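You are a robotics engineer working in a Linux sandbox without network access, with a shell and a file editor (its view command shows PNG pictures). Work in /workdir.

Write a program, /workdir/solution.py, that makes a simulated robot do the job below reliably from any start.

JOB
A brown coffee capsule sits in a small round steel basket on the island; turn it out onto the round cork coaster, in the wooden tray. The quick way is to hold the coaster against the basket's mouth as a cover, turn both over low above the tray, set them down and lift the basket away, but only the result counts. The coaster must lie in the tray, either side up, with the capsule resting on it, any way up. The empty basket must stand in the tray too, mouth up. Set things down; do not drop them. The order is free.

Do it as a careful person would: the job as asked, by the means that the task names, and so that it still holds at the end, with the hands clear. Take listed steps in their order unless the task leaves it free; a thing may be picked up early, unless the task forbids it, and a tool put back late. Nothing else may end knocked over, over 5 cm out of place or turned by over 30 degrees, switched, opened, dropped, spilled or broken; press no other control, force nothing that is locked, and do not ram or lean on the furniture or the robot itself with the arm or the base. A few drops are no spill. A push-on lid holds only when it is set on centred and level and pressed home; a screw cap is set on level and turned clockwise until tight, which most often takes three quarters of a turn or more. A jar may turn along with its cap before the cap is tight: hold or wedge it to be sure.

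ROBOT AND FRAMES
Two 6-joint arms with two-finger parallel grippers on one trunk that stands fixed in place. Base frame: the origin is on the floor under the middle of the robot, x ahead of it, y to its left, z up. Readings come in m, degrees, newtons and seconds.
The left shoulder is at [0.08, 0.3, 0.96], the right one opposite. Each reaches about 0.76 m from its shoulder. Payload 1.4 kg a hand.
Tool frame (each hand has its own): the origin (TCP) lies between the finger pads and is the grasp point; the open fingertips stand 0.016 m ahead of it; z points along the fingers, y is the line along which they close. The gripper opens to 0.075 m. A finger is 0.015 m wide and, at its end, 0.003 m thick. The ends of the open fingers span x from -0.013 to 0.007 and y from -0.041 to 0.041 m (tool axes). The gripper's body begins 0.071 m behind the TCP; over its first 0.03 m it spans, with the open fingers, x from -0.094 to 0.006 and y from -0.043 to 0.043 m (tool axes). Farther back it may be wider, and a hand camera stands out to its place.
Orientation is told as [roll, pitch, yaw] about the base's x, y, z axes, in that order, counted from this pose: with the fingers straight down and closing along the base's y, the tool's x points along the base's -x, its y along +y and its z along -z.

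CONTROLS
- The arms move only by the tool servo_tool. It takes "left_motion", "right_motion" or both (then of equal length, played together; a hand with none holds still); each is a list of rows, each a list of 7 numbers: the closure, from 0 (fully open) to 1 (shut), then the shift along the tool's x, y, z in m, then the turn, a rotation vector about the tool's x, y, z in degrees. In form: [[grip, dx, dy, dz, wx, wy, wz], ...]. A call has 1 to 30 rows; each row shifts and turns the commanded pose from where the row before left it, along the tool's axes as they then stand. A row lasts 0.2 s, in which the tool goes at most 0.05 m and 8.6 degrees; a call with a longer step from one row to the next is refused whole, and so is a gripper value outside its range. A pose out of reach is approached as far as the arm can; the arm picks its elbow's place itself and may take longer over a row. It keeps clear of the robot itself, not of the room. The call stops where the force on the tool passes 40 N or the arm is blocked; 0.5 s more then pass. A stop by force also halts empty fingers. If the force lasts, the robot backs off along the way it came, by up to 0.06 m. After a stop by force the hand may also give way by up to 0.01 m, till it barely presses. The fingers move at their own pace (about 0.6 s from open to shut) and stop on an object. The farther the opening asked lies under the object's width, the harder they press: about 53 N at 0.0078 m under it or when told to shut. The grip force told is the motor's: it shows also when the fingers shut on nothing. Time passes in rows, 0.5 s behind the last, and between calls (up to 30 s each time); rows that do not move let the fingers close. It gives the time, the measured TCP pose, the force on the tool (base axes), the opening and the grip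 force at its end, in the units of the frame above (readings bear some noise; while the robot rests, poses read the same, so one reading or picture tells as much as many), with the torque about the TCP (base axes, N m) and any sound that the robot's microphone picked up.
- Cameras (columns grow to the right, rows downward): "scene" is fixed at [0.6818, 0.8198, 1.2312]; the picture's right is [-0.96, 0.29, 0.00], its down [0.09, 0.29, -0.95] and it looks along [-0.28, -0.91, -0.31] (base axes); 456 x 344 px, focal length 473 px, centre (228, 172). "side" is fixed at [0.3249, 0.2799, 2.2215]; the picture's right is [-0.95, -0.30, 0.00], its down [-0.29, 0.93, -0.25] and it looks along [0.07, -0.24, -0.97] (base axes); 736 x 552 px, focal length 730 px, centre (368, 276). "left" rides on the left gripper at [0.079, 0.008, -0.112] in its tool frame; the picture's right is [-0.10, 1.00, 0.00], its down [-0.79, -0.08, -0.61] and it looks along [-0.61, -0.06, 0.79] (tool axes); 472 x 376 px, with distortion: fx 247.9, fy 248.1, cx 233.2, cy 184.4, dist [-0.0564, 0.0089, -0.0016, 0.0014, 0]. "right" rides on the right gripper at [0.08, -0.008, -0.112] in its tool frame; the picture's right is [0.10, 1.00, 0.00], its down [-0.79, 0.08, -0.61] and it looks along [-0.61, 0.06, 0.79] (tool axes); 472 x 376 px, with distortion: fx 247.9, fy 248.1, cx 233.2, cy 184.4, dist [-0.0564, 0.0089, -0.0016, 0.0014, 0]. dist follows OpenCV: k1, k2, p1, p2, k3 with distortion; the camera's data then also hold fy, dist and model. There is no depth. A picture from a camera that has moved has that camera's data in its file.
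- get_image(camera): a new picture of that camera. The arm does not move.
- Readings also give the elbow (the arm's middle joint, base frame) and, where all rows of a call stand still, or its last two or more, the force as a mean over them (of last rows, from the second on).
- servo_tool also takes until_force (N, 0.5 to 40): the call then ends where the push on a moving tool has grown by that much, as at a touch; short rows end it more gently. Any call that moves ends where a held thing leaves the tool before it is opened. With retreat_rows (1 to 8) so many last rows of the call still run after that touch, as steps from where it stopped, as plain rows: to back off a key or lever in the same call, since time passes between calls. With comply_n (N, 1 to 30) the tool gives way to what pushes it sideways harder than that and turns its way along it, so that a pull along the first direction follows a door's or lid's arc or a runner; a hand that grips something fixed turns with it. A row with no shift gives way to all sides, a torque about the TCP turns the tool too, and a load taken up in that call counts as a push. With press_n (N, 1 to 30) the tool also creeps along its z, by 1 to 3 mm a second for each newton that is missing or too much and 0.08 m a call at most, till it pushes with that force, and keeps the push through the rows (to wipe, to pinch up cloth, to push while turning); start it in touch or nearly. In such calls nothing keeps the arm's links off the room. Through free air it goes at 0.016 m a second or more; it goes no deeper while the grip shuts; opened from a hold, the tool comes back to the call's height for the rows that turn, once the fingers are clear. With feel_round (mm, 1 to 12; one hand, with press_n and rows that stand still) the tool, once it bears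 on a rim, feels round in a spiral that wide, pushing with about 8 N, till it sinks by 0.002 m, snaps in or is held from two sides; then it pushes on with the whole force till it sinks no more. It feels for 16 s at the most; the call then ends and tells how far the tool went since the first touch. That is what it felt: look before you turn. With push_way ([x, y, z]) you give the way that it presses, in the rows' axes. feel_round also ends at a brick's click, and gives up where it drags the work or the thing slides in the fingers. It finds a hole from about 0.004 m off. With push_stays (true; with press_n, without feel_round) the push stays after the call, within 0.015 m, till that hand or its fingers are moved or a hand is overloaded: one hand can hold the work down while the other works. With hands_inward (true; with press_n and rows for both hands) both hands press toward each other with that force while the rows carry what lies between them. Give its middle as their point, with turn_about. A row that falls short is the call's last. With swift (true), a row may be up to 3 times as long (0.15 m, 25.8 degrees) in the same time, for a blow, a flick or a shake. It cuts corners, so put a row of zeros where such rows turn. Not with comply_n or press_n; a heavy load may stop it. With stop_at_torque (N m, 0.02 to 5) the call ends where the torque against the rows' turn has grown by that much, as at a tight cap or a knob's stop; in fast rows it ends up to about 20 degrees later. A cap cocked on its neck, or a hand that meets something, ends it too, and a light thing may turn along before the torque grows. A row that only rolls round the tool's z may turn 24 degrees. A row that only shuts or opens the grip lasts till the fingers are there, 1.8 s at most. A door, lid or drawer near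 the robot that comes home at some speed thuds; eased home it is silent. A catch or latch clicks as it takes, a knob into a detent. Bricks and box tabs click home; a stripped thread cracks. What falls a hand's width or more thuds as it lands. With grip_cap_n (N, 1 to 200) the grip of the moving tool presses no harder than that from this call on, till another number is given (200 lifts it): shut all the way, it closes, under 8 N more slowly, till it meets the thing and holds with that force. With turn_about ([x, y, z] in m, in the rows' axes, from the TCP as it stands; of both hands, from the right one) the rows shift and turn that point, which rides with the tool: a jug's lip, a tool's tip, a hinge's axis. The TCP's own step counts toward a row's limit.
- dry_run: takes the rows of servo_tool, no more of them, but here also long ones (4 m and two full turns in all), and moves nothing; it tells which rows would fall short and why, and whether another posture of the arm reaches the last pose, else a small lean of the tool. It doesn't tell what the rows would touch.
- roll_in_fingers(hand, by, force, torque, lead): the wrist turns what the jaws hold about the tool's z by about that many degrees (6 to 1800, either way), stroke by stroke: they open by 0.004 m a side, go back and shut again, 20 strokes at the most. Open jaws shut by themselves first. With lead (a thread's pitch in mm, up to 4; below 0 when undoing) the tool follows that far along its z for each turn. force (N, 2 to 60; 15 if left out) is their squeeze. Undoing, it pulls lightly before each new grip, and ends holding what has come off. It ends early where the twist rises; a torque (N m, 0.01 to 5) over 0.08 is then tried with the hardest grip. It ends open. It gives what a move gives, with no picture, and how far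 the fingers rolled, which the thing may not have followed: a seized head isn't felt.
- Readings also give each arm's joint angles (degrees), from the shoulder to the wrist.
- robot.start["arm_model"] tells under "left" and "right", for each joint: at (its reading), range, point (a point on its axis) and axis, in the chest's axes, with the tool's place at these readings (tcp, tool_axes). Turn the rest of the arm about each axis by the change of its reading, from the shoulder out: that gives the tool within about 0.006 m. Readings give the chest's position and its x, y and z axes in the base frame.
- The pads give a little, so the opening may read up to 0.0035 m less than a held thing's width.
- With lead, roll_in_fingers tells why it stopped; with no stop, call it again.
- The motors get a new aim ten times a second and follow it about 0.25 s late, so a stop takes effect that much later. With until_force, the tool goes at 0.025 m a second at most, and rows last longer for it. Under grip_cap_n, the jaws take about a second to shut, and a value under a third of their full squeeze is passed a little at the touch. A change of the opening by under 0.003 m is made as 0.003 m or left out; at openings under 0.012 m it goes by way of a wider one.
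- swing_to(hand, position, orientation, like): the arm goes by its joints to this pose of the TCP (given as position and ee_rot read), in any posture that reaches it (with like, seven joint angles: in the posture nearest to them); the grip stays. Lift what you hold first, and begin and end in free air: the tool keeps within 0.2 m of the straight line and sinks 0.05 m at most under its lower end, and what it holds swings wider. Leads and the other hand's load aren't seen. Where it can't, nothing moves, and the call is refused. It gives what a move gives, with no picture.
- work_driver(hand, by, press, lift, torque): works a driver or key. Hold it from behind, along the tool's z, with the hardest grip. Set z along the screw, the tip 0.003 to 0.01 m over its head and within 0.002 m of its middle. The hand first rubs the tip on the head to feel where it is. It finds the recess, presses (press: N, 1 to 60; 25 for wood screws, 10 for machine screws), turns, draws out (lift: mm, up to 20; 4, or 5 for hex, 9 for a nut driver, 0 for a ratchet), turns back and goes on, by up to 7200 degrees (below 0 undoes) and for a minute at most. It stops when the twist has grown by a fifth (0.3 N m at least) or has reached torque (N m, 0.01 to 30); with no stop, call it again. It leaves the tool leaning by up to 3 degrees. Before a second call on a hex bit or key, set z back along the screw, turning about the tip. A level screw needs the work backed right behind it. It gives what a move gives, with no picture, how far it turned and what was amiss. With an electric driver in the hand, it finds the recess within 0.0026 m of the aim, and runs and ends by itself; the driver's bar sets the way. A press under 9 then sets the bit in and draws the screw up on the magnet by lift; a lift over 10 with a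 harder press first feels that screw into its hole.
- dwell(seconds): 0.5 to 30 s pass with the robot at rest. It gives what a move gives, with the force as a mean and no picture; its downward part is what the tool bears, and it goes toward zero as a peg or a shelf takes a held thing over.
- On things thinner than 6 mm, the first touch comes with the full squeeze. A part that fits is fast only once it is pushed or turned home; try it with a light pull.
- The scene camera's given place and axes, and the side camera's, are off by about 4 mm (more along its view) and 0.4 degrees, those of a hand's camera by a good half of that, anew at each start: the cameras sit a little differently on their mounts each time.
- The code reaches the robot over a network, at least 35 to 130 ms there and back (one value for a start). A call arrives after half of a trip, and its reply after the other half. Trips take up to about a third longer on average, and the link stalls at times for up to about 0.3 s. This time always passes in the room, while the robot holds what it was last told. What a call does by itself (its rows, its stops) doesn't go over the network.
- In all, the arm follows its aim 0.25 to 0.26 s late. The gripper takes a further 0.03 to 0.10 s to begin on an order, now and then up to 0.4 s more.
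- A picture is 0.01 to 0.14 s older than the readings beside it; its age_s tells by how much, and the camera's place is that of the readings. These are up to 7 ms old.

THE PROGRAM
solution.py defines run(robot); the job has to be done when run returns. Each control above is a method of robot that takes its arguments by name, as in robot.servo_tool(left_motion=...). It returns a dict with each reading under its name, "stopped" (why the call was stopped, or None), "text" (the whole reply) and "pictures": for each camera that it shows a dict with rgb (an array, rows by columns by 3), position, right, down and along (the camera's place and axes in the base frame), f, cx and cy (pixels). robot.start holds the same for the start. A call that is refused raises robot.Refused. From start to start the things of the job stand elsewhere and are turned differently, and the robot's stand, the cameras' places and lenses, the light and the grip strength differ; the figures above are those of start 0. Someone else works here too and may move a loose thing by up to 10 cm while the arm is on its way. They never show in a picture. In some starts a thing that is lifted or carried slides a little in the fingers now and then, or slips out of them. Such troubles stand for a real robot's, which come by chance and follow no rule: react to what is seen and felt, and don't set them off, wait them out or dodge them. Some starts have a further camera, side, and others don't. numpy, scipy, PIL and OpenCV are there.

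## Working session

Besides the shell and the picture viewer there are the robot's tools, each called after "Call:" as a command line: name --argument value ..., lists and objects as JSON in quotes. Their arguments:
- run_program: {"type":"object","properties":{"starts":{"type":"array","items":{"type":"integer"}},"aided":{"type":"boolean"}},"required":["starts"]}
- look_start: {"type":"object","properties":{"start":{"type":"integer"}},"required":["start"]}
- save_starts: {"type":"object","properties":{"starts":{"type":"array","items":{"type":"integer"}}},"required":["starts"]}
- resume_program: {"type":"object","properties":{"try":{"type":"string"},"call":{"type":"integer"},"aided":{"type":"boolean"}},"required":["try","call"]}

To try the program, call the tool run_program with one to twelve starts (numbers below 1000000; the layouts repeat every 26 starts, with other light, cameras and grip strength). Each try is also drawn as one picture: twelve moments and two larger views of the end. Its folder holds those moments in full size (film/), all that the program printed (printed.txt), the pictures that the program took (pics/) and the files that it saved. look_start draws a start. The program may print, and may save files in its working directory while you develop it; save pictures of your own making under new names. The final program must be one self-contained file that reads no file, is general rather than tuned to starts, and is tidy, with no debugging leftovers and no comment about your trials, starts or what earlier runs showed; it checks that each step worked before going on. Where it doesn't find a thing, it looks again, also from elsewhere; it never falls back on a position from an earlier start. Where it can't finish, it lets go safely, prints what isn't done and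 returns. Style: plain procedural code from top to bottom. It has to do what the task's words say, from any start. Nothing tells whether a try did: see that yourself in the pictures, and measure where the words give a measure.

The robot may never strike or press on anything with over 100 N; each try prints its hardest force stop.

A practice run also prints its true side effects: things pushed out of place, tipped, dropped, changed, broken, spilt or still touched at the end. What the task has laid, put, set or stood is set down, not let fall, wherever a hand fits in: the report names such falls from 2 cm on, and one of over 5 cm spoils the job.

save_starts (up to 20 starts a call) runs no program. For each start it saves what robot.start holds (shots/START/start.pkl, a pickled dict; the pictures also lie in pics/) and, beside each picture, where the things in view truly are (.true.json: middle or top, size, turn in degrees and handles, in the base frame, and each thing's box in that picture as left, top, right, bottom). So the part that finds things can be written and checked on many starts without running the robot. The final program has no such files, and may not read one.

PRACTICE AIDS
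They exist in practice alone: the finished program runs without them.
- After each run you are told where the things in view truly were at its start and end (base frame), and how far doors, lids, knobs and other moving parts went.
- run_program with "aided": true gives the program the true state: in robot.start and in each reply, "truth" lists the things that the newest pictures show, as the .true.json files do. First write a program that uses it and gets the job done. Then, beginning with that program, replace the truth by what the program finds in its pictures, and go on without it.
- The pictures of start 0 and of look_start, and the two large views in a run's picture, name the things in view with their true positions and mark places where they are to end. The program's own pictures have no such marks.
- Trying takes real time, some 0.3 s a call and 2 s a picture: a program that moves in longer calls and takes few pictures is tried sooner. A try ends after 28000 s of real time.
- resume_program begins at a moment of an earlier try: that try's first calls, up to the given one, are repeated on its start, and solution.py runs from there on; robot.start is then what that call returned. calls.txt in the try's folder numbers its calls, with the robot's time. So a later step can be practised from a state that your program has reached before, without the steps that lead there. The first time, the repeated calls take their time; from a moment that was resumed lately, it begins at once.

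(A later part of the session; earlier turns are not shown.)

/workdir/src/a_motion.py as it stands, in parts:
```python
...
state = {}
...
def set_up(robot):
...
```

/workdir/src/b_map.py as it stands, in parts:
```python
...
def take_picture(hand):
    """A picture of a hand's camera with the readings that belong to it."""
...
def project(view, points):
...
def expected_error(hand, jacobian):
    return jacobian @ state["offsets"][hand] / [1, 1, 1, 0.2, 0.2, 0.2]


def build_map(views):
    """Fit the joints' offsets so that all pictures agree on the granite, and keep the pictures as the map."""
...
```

Call:
run_program --starts '[0,1,2,4,6,8,12,13,15,16,19,25]' --aided true

```text
start 0: the program ran to its end; ended at 28 s after 20 calls; force stops 0; side effects: none; picture: runs/009_start0/film.png
truly, at the start (base frame, m): cork coaster middle [0.541, -0.309, 0.878], turned 172.0 degrees; wooden tray top [0.52, 0.199, 0.884], turned -89.0 degrees; coffee capsule middle [0.56, -0.12, 0.892], turned -90.0 degrees; moka basket middle [0.56, -0.12, 0.888], turned -90.0 degrees; wooden tray middle [0.52, 0.199, 0.895], turned -89.0 degrees
truly, at the end (base frame, m): cork coaster middle [0.541, -0.309, 0.878], turned 172.0 degrees; wooden tray top [0.52, 0.199, 0.884], turned -89.0 degrees; coffee capsule middle [0.56, -0.12, 0.892], turned -90.0 degrees; moka basket middle [0.56, -0.12, 0.888], turned -90.0 degrees; wooden tray middle [0.52, 0.199, 0.895], turned -89.0 degrees
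left 0.36 0.33 True
left 0.38 0.08 True
left 0.45 0.16 True
left 0.45 0.38 True
True
right 0.36 0.33 True
right 0.38 0.08 True
right 0.45 0.16 True
right 0.45 0.38 True
True

start 1: the program ran to its end; ended at 27 s after 19 calls; force stops 0; side effects: none; picture: runs/009_start1/film.png
truly, at the start (base frame, m): cork coaster middle [0.466, -0.143, 0.878], turned 127.0 degrees; wooden tray top [0.475, 0.305, 0.884], turned -85.0 degrees; coffee capsule middle [0.51, -0.02, 0.892], turned -90.0 degrees; moka basket middle [0.51, -0.02, 0.888], turned -90.0 degrees; wooden tray middle [0.475, 0.305, 0.895], turned -85.0 degrees; egg middle [0.733, -0.217, 0.9], turned 167.0 degrees; earthenware dish middle [0.75, -0.24, 0.891], turned 85.0 degrees
truly, at the end (base frame, m): cork coaster middle [0.466, -0.143, 0.878], turned 127.0 degrees; wooden tray top [0.475, 0.305, 0.884], turned -85.0 degrees; coffee capsule middle [0.51, -0.02, 0.892], turned -90.0 degrees; moka basket middle [0.51, -0.02, 0.888], turned -90.0 degrees; wooden tray middle [0.475, 0.305, 0.895], turned -85.0 degrees
left 0.36 0.33 True
left 0.38 0.08 True
left 0.45 0.16 True
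left 0.45 0.38 True
True
right 0.36 0.33 True
right 0.38 0.08 True
right 0.45 0.16 True
right 0.45 0.38 True
True

start 2: the program ran to its end; ended at 27 s after 20 calls; force stops 0; side effects: none; picture: runs/009_start2/film.png
truly, at the start (base frame, m): cork coaster middle [0.504, -0.192, 0.878], turned -4.0 degrees; wooden tray top [0.51, 0.3, 0.884], turned -90.0 degrees; coffee capsule middle [0.51, -0.02, 0.892], turned -90.0 degrees; moka basket middle [0.51, -0.02, 0.888], turned -90.0 degrees; wooden tray middle [0.51, 0.3, 0.895], turned -90.0 degrees; egg middle [0.733, -0.217, 0.9], turned 167.0 degrees; egg middle [0.745, -0.273, 0.9], turned 157.0 degrees; earthenware dish middle [0.75, -0.24, 0.891], turned 85.0 degrees
truly, at the end (base frame, m): cork coaster middle [0.504, -0.192, 0.878], turned -4.0 degrees; wooden tray top [0.51, 0.3, 0.884], turned -90.0 degrees; coffee capsule middle [0.51, -0.02, 0.892], turned -90.0 degrees; moka basket middle [0.51, -0.02, 0.888], turned -90.0 degrees; wooden tray middle [0.51, 0.3, 0.895], turned -90.0 degrees
left 0.36 0.33 True
left 0.38 0.08 True
left 0.45 0.16 True
left 0.45 0.38 True
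True
right 0.36 0.33 True
right 0.38 0.08 True
right 0.45 0.16 True
right 0.45 0.38 True
True

start 4: the program ran to its end; ended at 27 s after 19 calls; force stops 0; side effects: none; picture: runs/009_start4/film.png
truly, at the start (base frame, m): cork coaster middle [0.518, -0.184, 0.878], turned -140.0 degrees; wooden tray top [0.48, 0.287, 0.884], turned -84.0 degrees; coffee capsule middle [0.51, -0.02, 0.892], turned -90.0 degrees; moka basket middle [0.51, -0.02, 0.888], turned -90.0 degrees; wooden tray middle [0.48, 0.287, 0.895], turned -84.0 degrees; egg middle [0.733, -0.217, 0.9], turned 167.0 degrees; egg middle [0.745, -0.273, 0.9], turned 157.0 degrees
truly, at the end (base frame, m): cork coaster middle [0.518, -0.184, 0.878], turned -140.0 degrees; wooden tray top [0.48, 0.287, 0.884], turned -84.0 degrees; coffee capsule middle [0.51, -0.02, 0.892], turned -90.0 degrees; moka basket middle [0.51, -0.02, 0.888], turned -90.0 degrees; wooden tray middle [0.48, 0.287, 0.895], turned -84.0 degrees
left 0.36 0.33 True
left 0.38 0.08 True
left 0.45 0.16 True
left 0.45 0.38 True
True
right 0.36 0.33 True
right 0.38 0.08 True
right 0.45 0.16 True
right 0.45 0.38 True
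True

start 6: the program ran to its end; ended at 27 s after 19 calls; force stops 0; side effects: none; picture: runs/009_start6/film.png
truly, at the start (base frame, m): cork coaster middle [0.485, -0.188, 0.878], turned -58.0 degrees; wooden tray top [0.429, 0.196, 0.884], turned 79.0 degrees; coffee capsule middle [0.46, -0.07, 0.892], turned -90.0 degrees; moka basket middle [0.46, -0.07, 0.888], turned -90.0 degrees; wooden tray middle [0.429, 0.196, 0.895], turned 79.0 degrees; egg middle [0.695, -0.323, 0.9], turned 157.0 degrees; egg middle [0.683, -0.267, 0.9], turned 167.0 degrees; earthenware dish middle [0.7, -0.29, 0.891], turned 85.0 degrees
truly, at the end (base frame, m): cork coaster middle [0.485, -0.188, 0.878], turned -58.0 degrees; wooden tray top [0.429, 0.196, 0.884], turned 79.0 degrees; coffee capsule middle [0.46, -0.07, 0.892], turned -90.0 degrees; moka basket middle [0.46, -0.07, 0.888], turned -90.0 degrees; wooden tray middle [0.429, 0.196, 0.895], turned 79.0 degrees
left 0.36 0.33 True
left 0.38 0.08 True
left 0.45 0.16 True
left 0.45 0.38 True
True
right 0.36 0.33 True
right 0.38 0.08 True
right 0.45 0.16 True
right 0.45 0.38 True
True

start 8: the program ran to its end; ended at 27 s after 20 calls; force stops 0; side effects: none; picture: runs/009_start8/film.png
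truly, at the start (base frame, m): cork coaster middle [0.515, -0.183, 0.878], turned 5.0 degrees; wooden tray top [0.526, 0.31, 0.884], turned -100.0 degrees; coffee capsule middle [0.56, -0.02, 0.892], turned -90.0 degrees; moka basket middle [0.56, -0.02, 0.888], turned -90.0 degrees; wooden tray middle [0.526, 0.31, 0.895], turned -100.0 degrees
truly, at the end (base frame, m): cork coaster middle [0.515, -0.183, 0.878], turned 5.0 degrees; wooden tray top [0.526, 0.31, 0.884], turned -100.0 degrees; coffee capsule middle [0.56, -0.02, 0.892], turned -90.0 degrees; moka basket middle [0.56, -0.02, 0.888], turned -90.0 degrees; wooden tray middle [0.526, 0.31, 0.895], turned -100.0 degrees
left 0.36 0.33 True
left 0.38 0.08 True
left 0.45 0.16 True
left 0.45 0.38 True
True
right 0.36 0.33 True
right 0.38 0.08 True
right 0.45 0.16 True
right 0.45 0.38 True
True

start 12: the program ran to its end; ended at 27 s after 20 calls; force stops 0; side effects: none; picture: runs/009_start12/film.png
truly, at the start (base frame, m): cork coaster middle [0.592, -0.217, 0.878], turned 65.0 degrees; wooden tray top [0.51, 0.25, 0.884], turned -90.0 degrees; coffee capsule middle [0.51, -0.07, 0.892], turned -90.0 degrees; moka basket middle [0.51, -0.07, 0.888], turned -90.0 degrees; wooden tray middle [0.51, 0.25, 0.895], turned -90.0 degrees; egg middle [0.733, -0.267, 0.9], turned 167.0 degrees; egg middle [0.745, -0.323, 0.9], turned 157.0 degrees; earthenware dish middle [0.75, -0.29, 0.891], turned 85.0 degrees
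truly, at the end (base frame, m): cork coaster middle [0.592, -0.217, 0.878], turned 65.0 degrees; wooden tray top [0.51, 0.25, 0.884], turned -90.0 degrees; coffee capsule middle [0.51, -0.07, 0.892], turned -90.0 degrees; moka basket middle [0.51, -0.07, 0.888], turned -90.0 degrees; wooden tray middle [0.51, 0.25, 0.895], turned -90.0 degrees
left 0.36 0.33 True
left 0.38 0.08 True
left 0.45 0.16 True
left 0.45 0.38 True
True
right 0.36 0.33 True
right 0.38 0.08 True
right 0.45 0.16 True
right 0.45 0.38 True
True

start 13: the program ran to its end; ended at 26 s after 19 calls; force stops 0; side effects: none; picture: runs/009_start13/film.png
truly, at the start (base frame, m): cork coaster middle [0.505, -0.284, 0.878], turned -115.0 degrees; wooden tray top [0.46, 0.2, 0.884], turned -90.0 degrees; coffee capsule middle [0.46, -0.12, 0.892], turned -90.0 degrees; moka basket middle [0.46, -0.12, 0.888], turned -90.0 degrees; wooden tray middle [0.46, 0.2, 0.895], turned -90.0 degrees; egg middle [0.683, -0.317, 0.9], turned 167.0 degrees; egg middle [0.695, -0.373, 0.9], turned 157.0 degrees; earthenware dish middle [0.7, -0.34, 0.891], turned 85.0 degrees; teaspoon middle [0.68, -0.5, 0.877], turned -21.0 degrees; egg middle [0.732, -0.325, 0.901], turned -50.0 degrees
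truly, at the end (base frame, m): cork coaster middle [0.505, -0.284, 0.878], turned -115.0 degrees; wooden tray top [0.46, 0.2, 0.884], turned -90.0 degrees; coffee capsule middle [0.46, -0.12, 0.892], turned -90.0 degrees; moka basket middle [0.46, -0.12, 0.888], turned -90.0 degrees; wooden tray middle [0.46, 0.2, 0.895], turned -90.0 degrees
left 0.36 0.33 True
left 0.38 0.08 True
left 0.45 0.16 True
left 0.45 0.38 True
True
right 0.36 0.33 True
right 0.38 0.08 True
right 0.45 0.16 True
right 0.45 0.38 True
True

start 15: the program ran to its end; ended at 27 s after 19 calls; force stops 0; side effects: none; picture: runs/009_start15/film.png
truly, at the start (base frame, m): cork coaster middle [0.392, -0.191, 0.878], turned 46.0 degrees; wooden tray top [0.425, 0.26, 0.884], turned -89.0 degrees; coffee capsule middle [0.46, -0.02, 0.892], turned -90.0 degrees; moka basket middle [0.46, -0.02, 0.888], turned -90.0 degrees; wooden tray middle [0.425, 0.26, 0.895], turned -89.0 degrees; teaspoon middle [0.68, -0.4, 0.877], turned -21.0 degrees; egg middle [0.695, -0.273, 0.9], turned 157.0 degrees; egg middle [0.683, -0.217, 0.9], turned 167.0 degrees; earthenware dish middle [0.7, -0.24, 0.891], turned 85.0 degrees
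truly, at the end (base frame, m): cork coaster middle [0.392, -0.191, 0.878], turned 46.0 degrees; wooden tray top [0.425, 0.26, 0.884], turned -89.0 degrees; coffee capsule middle [0.46, -0.02, 0.892], turned -90.0 degrees; moka basket middle [0.46, -0.02, 0.888], turned -90.0 degrees; wooden tray middle [0.425, 0.26, 0.895], turned -89.0 degrees
left 0.36 0.33 True
left 0.38 0.08 True
left 0.45 0.16 True
left 0.45 0.38 True
True
right 0.36 0.33 True
right 0.38 0.08 True
right 0.45 0.16 True
right 0.45 0.38 True
True

start 16: the program ran to its end; ended at 27 s after 20 calls; force stops 0; side effects: none; picture: runs/009_start16/film.png
truly, at the start (base frame, m): cork coaster middle [0.585, -0.251, 0.878], turned 127.0 degrees; wooden tray top [0.517, 0.229, 0.884], turned 89.0 degrees; coffee capsule middle [0.56, -0.07, 0.892], turned -90.0 degrees; moka basket middle [0.56, -0.07, 0.888], turned -90.0 degrees; wooden tray middle [0.517, 0.229, 0.895], turned 89.0 degrees
truly, at the end (base frame, m): cork coaster middle [0.585, -0.251, 0.878], turned 127.0 degrees; wooden tray top [0.517, 0.229, 0.884], turned 89.0 degrees; coffee capsule middle [0.56, -0.07, 0.892], turned -90.0 degrees; moka basket middle [0.56, -0.07, 0.888], turned -90.0 degrees; wooden tray middle [0.517, 0.229, 0.895], turned 89.0 degrees
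left 0.36 0.33 True
left 0.38 0.08 True
left 0.45 0.16 True
left 0.45 0.38 True
True
right 0.36 0.33 True
right 0.38 0.08 True
right 0.45 0.16 True
right 0.45 0.38 True
True

start 19: the program ran to its end; ended at 27 s after 19 calls; force stops 0; side effects: none; picture: runs/009_start19/film.png
truly, at the start (base frame, m): cork coaster middle [0.377, -0.232, 0.878], turned -21.0 degrees; wooden tray top [0.453, 0.215, 0.884], turned 89.0 degrees; coffee capsule middle [0.46, -0.07, 0.892], turned -90.0 degrees; moka basket middle [0.46, -0.07, 0.888], turned -90.0 degrees; wooden tray middle [0.453, 0.215, 0.895], turned 89.0 degrees; egg middle [0.695, -0.323, 0.9], turned 157.0 degrees; egg middle [0.683, -0.267, 0.9], turned 167.0 degrees; teaspoon middle [0.68, -0.45, 0.877], turned -21.0 degrees; earthenware dish middle [0.7, -0.29, 0.891], turned 85.0 degrees
truly, at the end (base frame, m): cork coaster middle [0.377, -0.232, 0.878], turned -21.0 degrees; wooden tray top [0.453, 0.215, 0.884], turned 89.0 degrees; coffee capsule middle [0.46, -0.07, 0.892], turned -90.0 degrees; moka basket middle [0.46, -0.07, 0.888], turned -90.0 degrees; wooden tray middle [0.453, 0.215, 0.895], turned 89.0 degrees
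left 0.36 0.33 True
left 0.38 0.08 True
left 0.45 0.16 True
left 0.45 0.38 True
True
right 0.36 0.33 True
right 0.38 0.08 True
right 0.45 0.16 True
right 0.45 0.38 True
True

start 25: the program ran to its end; ended at 28 s after 20 calls; force stops 0; side effects: none; picture: runs/009_start25/film.png
truly, at the start (base frame, m): cork coaster middle [0.43, -0.274, 0.878], turned -78.0 degrees; wooden tray top [0.51, 0.2, 0.884], turned -90.0 degrees; coffee capsule middle [0.51, -0.12, 0.892], turned -90.0 degrees; moka basket middle [0.51, -0.12, 0.888], turned -90.0 degrees; wooden tray middle [0.51, 0.2, 0.895], turned -90.0 degrees
truly, at the end (base frame, m): cork coaster middle [0.43, -0.274, 0.878], turned -78.0 degrees; wooden tray top [0.51, 0.2, 0.884], turned -90.0 degrees; coffee capsule middle [0.51, -0.12, 0.892], turned -90.0 degrees; moka basket middle [0.51, -0.12, 0.888], turned -90.0 degrees; wooden tray middle [0.51, 0.2, 0.895], turned -90.0 degrees
left 0.36 0.33 True
left 0.38 0.08 True
left 0.45 0.16 True
left 0.45 0.38 True
True
right 0.36 0.33 True
right 0.38 0.08 True
right 0.45 0.16 True
right 0.45 0.38 True
True
```

```bash
cd /workdir; cat > off.py <<'E'
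# offline harness: replays saved pictures through the program's own functions
import pickle,glob,types,time,os,sys
for f in sorted(glob.glob('src/[a-y]_*.py')): exec(open(f).read())
np.set_printoptions(precision=4,suppress=True,linewidth=170)
def DEBUG_pic(*a,**k): pass
def DEBUG_move(*a): pass
def DEBUG(*a): pass
def recs(d): return [pickle.load(open(f,'rb')) for f in sorted(glob.glob(d+'/p[0-9]*.pkl'))]
def feed(rec):
    state['reading']=rec[3]; state['robot']=types.SimpleNamespace(get_image=lambda camera:rec[2]); return rec[1]
def truth(rec): return {t['name']+('T' if 'top' in t else ''):t for t in rec[2].get('truth',[])}
def load(d,n=8):
    R=recs(d); set_up(types.SimpleNamespace(start=R[0][2]))
    views=[take_picture(feed(r)) for r in R[1:n+1]]
    t=time.time(); k=build_map(views)
    return R,views,k,time.time()-t
def tile(ims,n,out):
    ims=list(ims)
    while len(ims)%n: ims.append(ims[0]*0)
    cv2.imwrite(out,np.vstack([np.hstack(ims[i:i+n]) for i in range(0,len(ims),n)]))
def draw(im,v,pts,col=(0,255,0),sc=1,closed=True):
    p=project(v,pts)
    if p.min()>-900: cv2.polylines(im,[(((p+.5)*sc-.5)*16).astype(np.int32)],closed,col,1,cv2.LINE_AA,4)
def circ(c,r,z,n=60):
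    a=np.linspace(0,2*np.pi,n,endpoint=False); return np.c_[c[0]+r*np.cos(a),c[1]+r*np.sin(a),np.full(n,z)]
E
cat > t1.py <<'E'
exec(open('off.py').read())
for d in sys.argv[1:]:
    R,views,k,t=load(d); T=truth(R[0])
    print(d,'links',k,'%.1fs'%t,[len(v['marks']) for v in views],{h:np.degrees(o).round(1) for h,o in state['offsets'].items()})
    for v in views:
        e=v['error']-expected_error(v['hand'],v['jacobian']); print('    ',(v['error'][:3]*1e3).round(1),np.degrees(v['error'][3:]).round(1),'rest',(e[:3]*1e3).round(1),np.degrees(e[3:]).round(1))
ims=[]
for v in views:
    im=v['rgb'][...,::-1].copy(); im[v['free']==0,0]=160
    for p in v['marks'][::3]: cv2.circle(im,tuple(p.astype(int)),1,(0,0,255),-1)
    draw(im,v,circ(T['cork coaster']['centre'],.042,.882)); draw(im,v,circ(T['moka basket']['centre'],.039,.902)); ims.append(im)
tile(ims,4,'v/t.png')
E
python3 t1.py runs/009_start0 runs/009_start13
```

```text
runs/009_start0 links 15 3.5s [783, 412, 330, 620, 1193, 1271, 1207, 1737] {'left': array([ 0.7, -0. ,  0.3,  3.9,  2.3, -4.5]), 'right': array([-0.1,  0.2,  0.2,  3.5, -0.5, -0.6])}
     [-19.    3.5  -1.4] [ 2.7  4.3 -4.6] rest [-1.  -1.2  0.8] [-0.2 -0.2 -0.1]
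     [-13.5  15.   -3.3] [ 6.   1.7 -4.2] rest [-1.4  0.2  0.2] [ 0.5 -0.   0.1]
     [-10.7   9.   -5.3] [ 5.7  2.1 -3.8] rest [ 0.3  0.2 -1.1] [ 0.1 -0.1 -0.1]
     [-12.7   0.6  -4.4] [ 3.3  4.5 -4.2] rest [ 0.8  0.1 -0. ] [ 0.  -0.1 -0.1]
     [-17.4   2.3  -3. ] [0.9 3.6 0.7] rest [-2.5  0.3 -0.6] [ 0.2 -0.1  0.1]
     [-12.9 -10.4  -3.7] [-2.1  3.4  0.6] rest [-0.4 -2.2  0.2] [-0.2  0.  -0.1]
     [-9.5 -4.2 -6.6] [-1.7  3.7  0.6] rest [2.7 1.2 0.8] [-0.2  0.1 -0.1]
     [-11.7   3.4  -7.1] [0.8 3.8 0.6] rest [1.5 1.3 0.2] [ 0.2  0.  -0.1]
runs/009_start13 links 21 3.4s [1041, 957, 571, 525, 1958, 1320, 1297, 1642] {'left': array([ 0.4, -0.5, -0. , -0.8,  0.4, -2.6]), 'right': array([-1. ,  0.8,  0.7,  1.5, -1.7,  0.8])}
     [1.1 5.1 2.2] [ 1.1 -1.4 -2.6] rest [-1.8  3.5 -0.5] [ 0.  -0.2  0.2]
     [0.1 1.6 2.5] [ 0.6 -1.8 -2.7] rest [-2.1  2.4 -1.2] [ 0.3 -0.2  0. ]
     [ 3.7 -4.6  6. ] [ 0.7 -1.7 -2.8] rest [ 0.1 -2.2  0.3] [-0.1 -0.  -0.3]
     [ 6.1 -2.8  5.6] [ 1.2 -1.4 -2.7] rest [ 1.4 -1.9  0.2] [-0.2 -0.2 -0. ]
     [-7.7  2.3 -7.9] [ 2.4  2.5 -1.6] rest [-0.5  1.6 -0.8] [ 0.4 -0.3 -0.2]
     [-4.5 -6.7 -8.6] [-0.4  3.2 -1.2] rest [ 0.3 -1.5  0.2] [-0.2 -0.2  0.1]
     [ -4.2  -7.6 -13.6] [ 0.1  3.6 -0.9] rest [ 1.5 -2.1 -0.9] [-0.2  0.2  0.1]
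     [ -6.9  -1.4 -13. ] [ 2.3  2.9 -1.2] rest [ 1.   0.2 -0.6] [ 0.2  0.1 -0. ]
```

View /workdir/v/t.png

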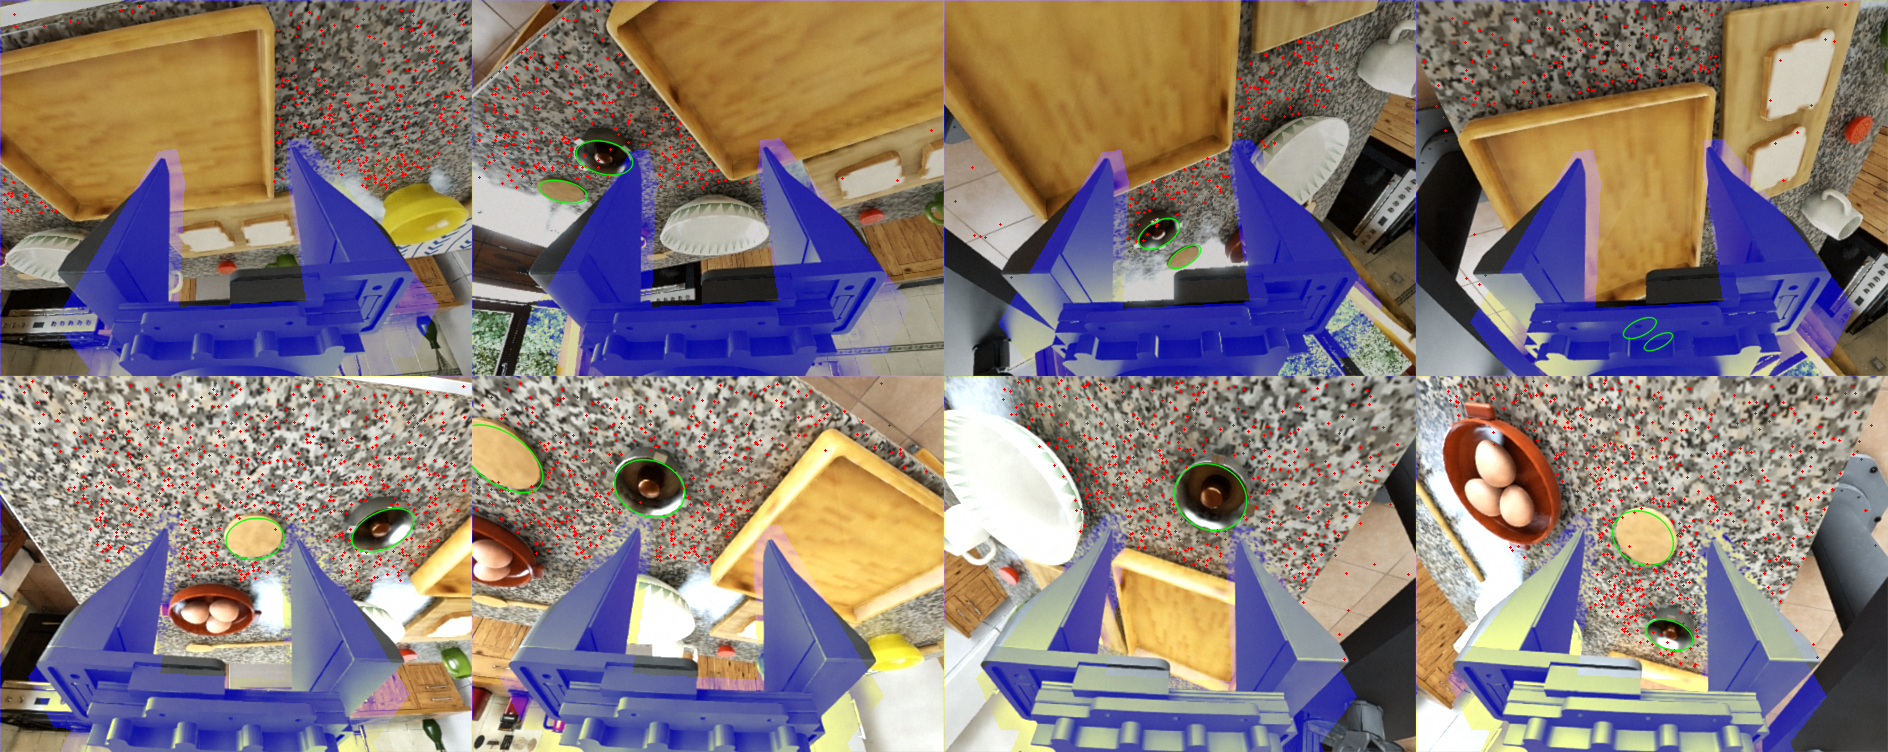

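```bash
cd /workdir && ls && cat src/a_motion.py
```

```text
base.py
cam.py
e1.py
e2.py
e3.py
e4.py
kin.py
mont.py
off.py
pics
r.py
runs
shots
solution.py
src
start0
summ.py
t1.py
tile.py
truepose.py
v
z.py
import cv2
import numpy as np
from scipy.optimize import least_squares, minimize
from scipy.spatial.transform import Rotation

# Sizes of the furniture and the things (m).
TOP = 0.875
TRAY_OUTER, TRAY_INNER = np.array([0.135, 0.18]), np.array([0.12, 0.165])
TRAY_FLOOR, TRAY_RIM = TOP + 0.009, TOP + 0.04
COASTER_R, COASTER_H = 0.042, 0.007
BASKET_R, BASKET_H, BASKET_FLOOR = 0.039, 0.027, 0.004
CAPSULE_R, CAPSULE_TOP_R, CAPSULE_H = 0.015, 0.0115, 0.026

# The grippers.
OPENING, TIP = 0.075, 0.016
FINGERS_DOWN = np.diag([-1.0, 1.0, -1.0])
UP = np.array([0.0, 0.0, 1.0])
SIDE = {"left": 1, "right": -1}

# The part of the island that the arms can work on, and how far the readings may be off.
WORK_LOW, WORK_HIGH = np.array([0.25, -0.5]), np.array([0.72, 0.55])
JOINT_SPREAD = np.radians([0.6, 0.6, 0.6, 1.8, 1.8, 1.8])
POSE_SPREAD = np.array([0.0025, 0.0025, 0.0025, 0.008, 0.008, 0.008])

state = {}


# ---------------------------------------------------------------- geometry

def norm(v):
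    return float(np.linalg.norm(v))


def heading(degrees):
    a = np.radians(degrees)
    return np.array([np.cos(a), np.sin(a), 0.0])


def bearing(v):
    return float(np.degrees(np.arctan2(v[1], v[0])))


def at_height(p, z):
    return np.array([p[0], p[1], z])


def turn(rotvec):
    return Rotation.from_rotvec(rotvec).as_matrix()


def rotvec(matrix):
    return Rotation.from_matrix(matrix).as_rotvec()


def attitude(azimuth, lean, spin=0.0):
    """Tool axes with the fingers leaning from straight down toward an azimuth, then spun about themselves."""
    return (Rotation.from_euler("ZY", [azimuth, -lean], degrees=True).as_matrix()
            @ FINGERS_DOWN @ turn(np.radians(spin) * UP))


# ---------------------------------------------------------------- arm model

def forward(hand, angles):
    """Tool place, tool axes and Jacobian at these joint angles (radians)."""
    arm = state["arms"][hand]
    rot, shift, axes, points = np.eye(3), state["chest"].copy(), [], []
    for axis, point, change in zip(arm["axis"], arm["point"], angles - arm["at"]):
        axes.append(rot @ axis)
        points.append(shift + rot @ point)
        step = cv2.Rodrigues(axis * change)[0]
        shift, rot = shift + rot @ (point - step @ point), rot @ step
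    place, axes = shift + rot @ arm["tcp"], np.array(axes)
    return place, rot @ arm["tool"], np.hstack([np.cross(axes, place - np.array(points)), 0.2 * axes]).T


def solve_arm(hand, place, axes):
    """Joint angles that reach a read pose with some room to spare, or None."""
    arm = state["arms"][hand]
    angles = np.radians([0.0, 30.0, 90.0, 20.0, 90.0, 0.0])
    angles[0] = np.radians(azimuth_from(hand, place)) * arm["axis"][0][2]
    for _ in range(60):
        p, r, jac = forward(hand, angles)
        error = np.r_[place - p, 0.2 * rotvec(axes @ r.T)]
        if norm(error) < 2e-4:
            return angles
        step = np.linalg.solve(jac.T @ jac + 1e-4 * np.eye(6), jac.T @ error)
        angles = np.clip(angles + step * min(1.0, 0.5 / max(norm(step), 1e-9)), arm["low"], arm["high"])
    return None


def arm_base(hand):
    return at_height(state["chest"] + state["arms"][hand]["point"][0], 0.0)


def azimuth_from(hand, place):
    return bearing(place - arm_base(hand))


def reachable(hand, place, axes):
    return solve_arm(hand, *as_read(hand, place, axes)) is not None


def set_up(robot):
    start = robot.start
    state.clear()
    state.update(robot=robot, reading=start, chest=np.array(start["chest position"]),
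                 arms={}, aim={}, grip={}, error={}, map=[], offsets={hand: np.zeros(6) for hand in SIDE})
    for hand in SIDE:
        model = start["arm_model"][hand]
        used = [i for i, axis in enumerate(model["axis"]) if norm(axis) > 0.5]
        limits = np.array(model["range"])[used] + [2.0, -2.0]
        limits[2, 0] = 15.0
        state["arms"][hand] = {
            "axis": [np.array(model["axis"][i]) / norm(model["axis"][i]) for i in used],
            "point": np.array(model["point"])[used], "at": np.radians(model["at"])[used], "used": used,
            "low": np.radians(limits[:, 0]), "high": np.radians(limits[:, 1]),
            "tcp": np.array(model["tcp"]), "tool": Rotation.from_matrix(np.array(model["tool_axes"]).T).as_matrix()}
        state["aim"][hand] = read_pose(hand)
        state["grip"][hand] = 0.0
        state["error"][hand] = (np.zeros(3), np.eye(3))


# ---------------------------------------------------------------- motion

def read_pose(hand):
    reading = state["reading"]
    axes = Rotation.from_euler("xyz", reading[hand + "_ee_rot"], degrees=True).as_matrix() @ FINGERS_DOWN
    return np.array(reading[hand + "_position"]), axes


def true_pose(hand):
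    """The read pose, put right by what the hand's camera last showed."""
    (place, axes), (shift, rot) = read_pose(hand), state["error"][hand]
    return place + shift, rot @ axes


def true_aim(hand):
    (place, axes), (shift, rot) = state["aim"][hand], state["error"][hand]
    return place + shift, rot @ axes


def as_read(hand, place, axes):
    shift, rot = state["error"][hand]
    return place - shift, rot.T @ axes


def width(hand):
    return state["reading"][hand + "_width"]


def play(hand, poses, grips=None, **options):
    """Send the hand through read poses, one a row. False if it was stopped or fell short."""
    grips = [state["grip"][hand]] * len(poses) if grips is None else grips
    for first in range(0, len(poses), 30):
        place, axes = state["aim"][hand]
        rows = []
        for (p, r), grip in zip(poses[first:first + 30], grips[first:first + 30]):
            rows.append([float(v) for v in (grip, *(axes.T @ (p - place)), *np.degrees(rotvec(axes.T @ r)))])
            place, axes = p, r
        state["reading"] = state["robot"].servo_tool(**{hand + "_motion": rows}, **options)
        state["aim"][hand], state["grip"][hand] = (place, axes), rows[-1][0]
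        DEBUG_move(hand)
        if state["reading"]["stopped"] or norm(read_pose(hand)[0] - place) > 0.035:
            state["aim"][hand] = read_pose(hand)
            return False
    return True


def move(hand, place, axes=None, step=0.02, **options):
    """Straight line to a true pose."""
    p0, r0 = state["aim"][hand]
    p1, r1 = as_read(hand, place, true_aim(hand)[1] if axes is None else axes)
    swing = rotvec(r1 @ r0.T)
    count = int(max(1, np.ceil(norm(p1 - p0) / step), np.ceil(np.degrees(norm(swing)) / min(7.0, 250 * step))))
    return play(hand, [(p0 + (p1 - p0) * t, turn(swing * t) @ r0) for t in np.linspace(0, 1, count + 1)[1:]],
                **options)


def nudge(hand, shift, step=0.02):
    return move(hand, true_aim(hand)[0] + shift, step=step)


def settle(hand, place, within=0.002):
    """Take up the lag of the soft joints till the tool stands at a true place."""
    for _ in range(3):
        lag = place - true_pose(hand)[0]
        if norm(lag) < within:
            break
        allowed = np.clip(true_aim(hand)[0] + lag - place, -0.012, 0.012)
        move(hand, place + allowed, step=0.006)
    return norm(place - true_pose(hand)[0])


def travel(hand, place, axes):
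    """Free move by the joints, for a hand that is clear above the things."""
    goal = solve_arm(hand, *as_read(hand, place, axes))
    if goal is None:
        return False
    error = expected_error(hand, forward(hand, goal)[2])
    state["error"][hand] = (error[:3], turn(error[3:]))
    refined = solve_arm(hand, *as_read(hand, place, axes))
    goal = goal if refined is None else refined
    now = np.radians(state["reading"][hand + "_joint angles"])[state["arms"][hand]["used"]]
    floor = min(read_pose(hand)[0][2], place[2])
    poses = [state["aim"][hand]]
    path = [forward(hand, now + (goal - now) * t)[:2] for t in np.linspace(0, 1, 151)[1:]]
    path = [(at_height(p, max(p[2], floor)), r) for p, r in path[:-1]] + [path[-1]]
    for pose, following in zip(path, path[1:]):
        if norm(following[0] - poses[-1][0]) > 0.04 or np.degrees(norm(rotvec(following[1] @ poses[-1][1].T))) > 7.5:
            poses.append(pose)
    return play(hand, poses[1:] + path[-1:])


def set_opening(hand, opening, rows=1, **options):
    grips = np.linspace(state["grip"][hand], np.clip(1 - opening / OPENING, 0, 1), rows + 1)[1:]
    return play(hand, [state["aim"][hand]] * rows, list(grips), **options)
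```

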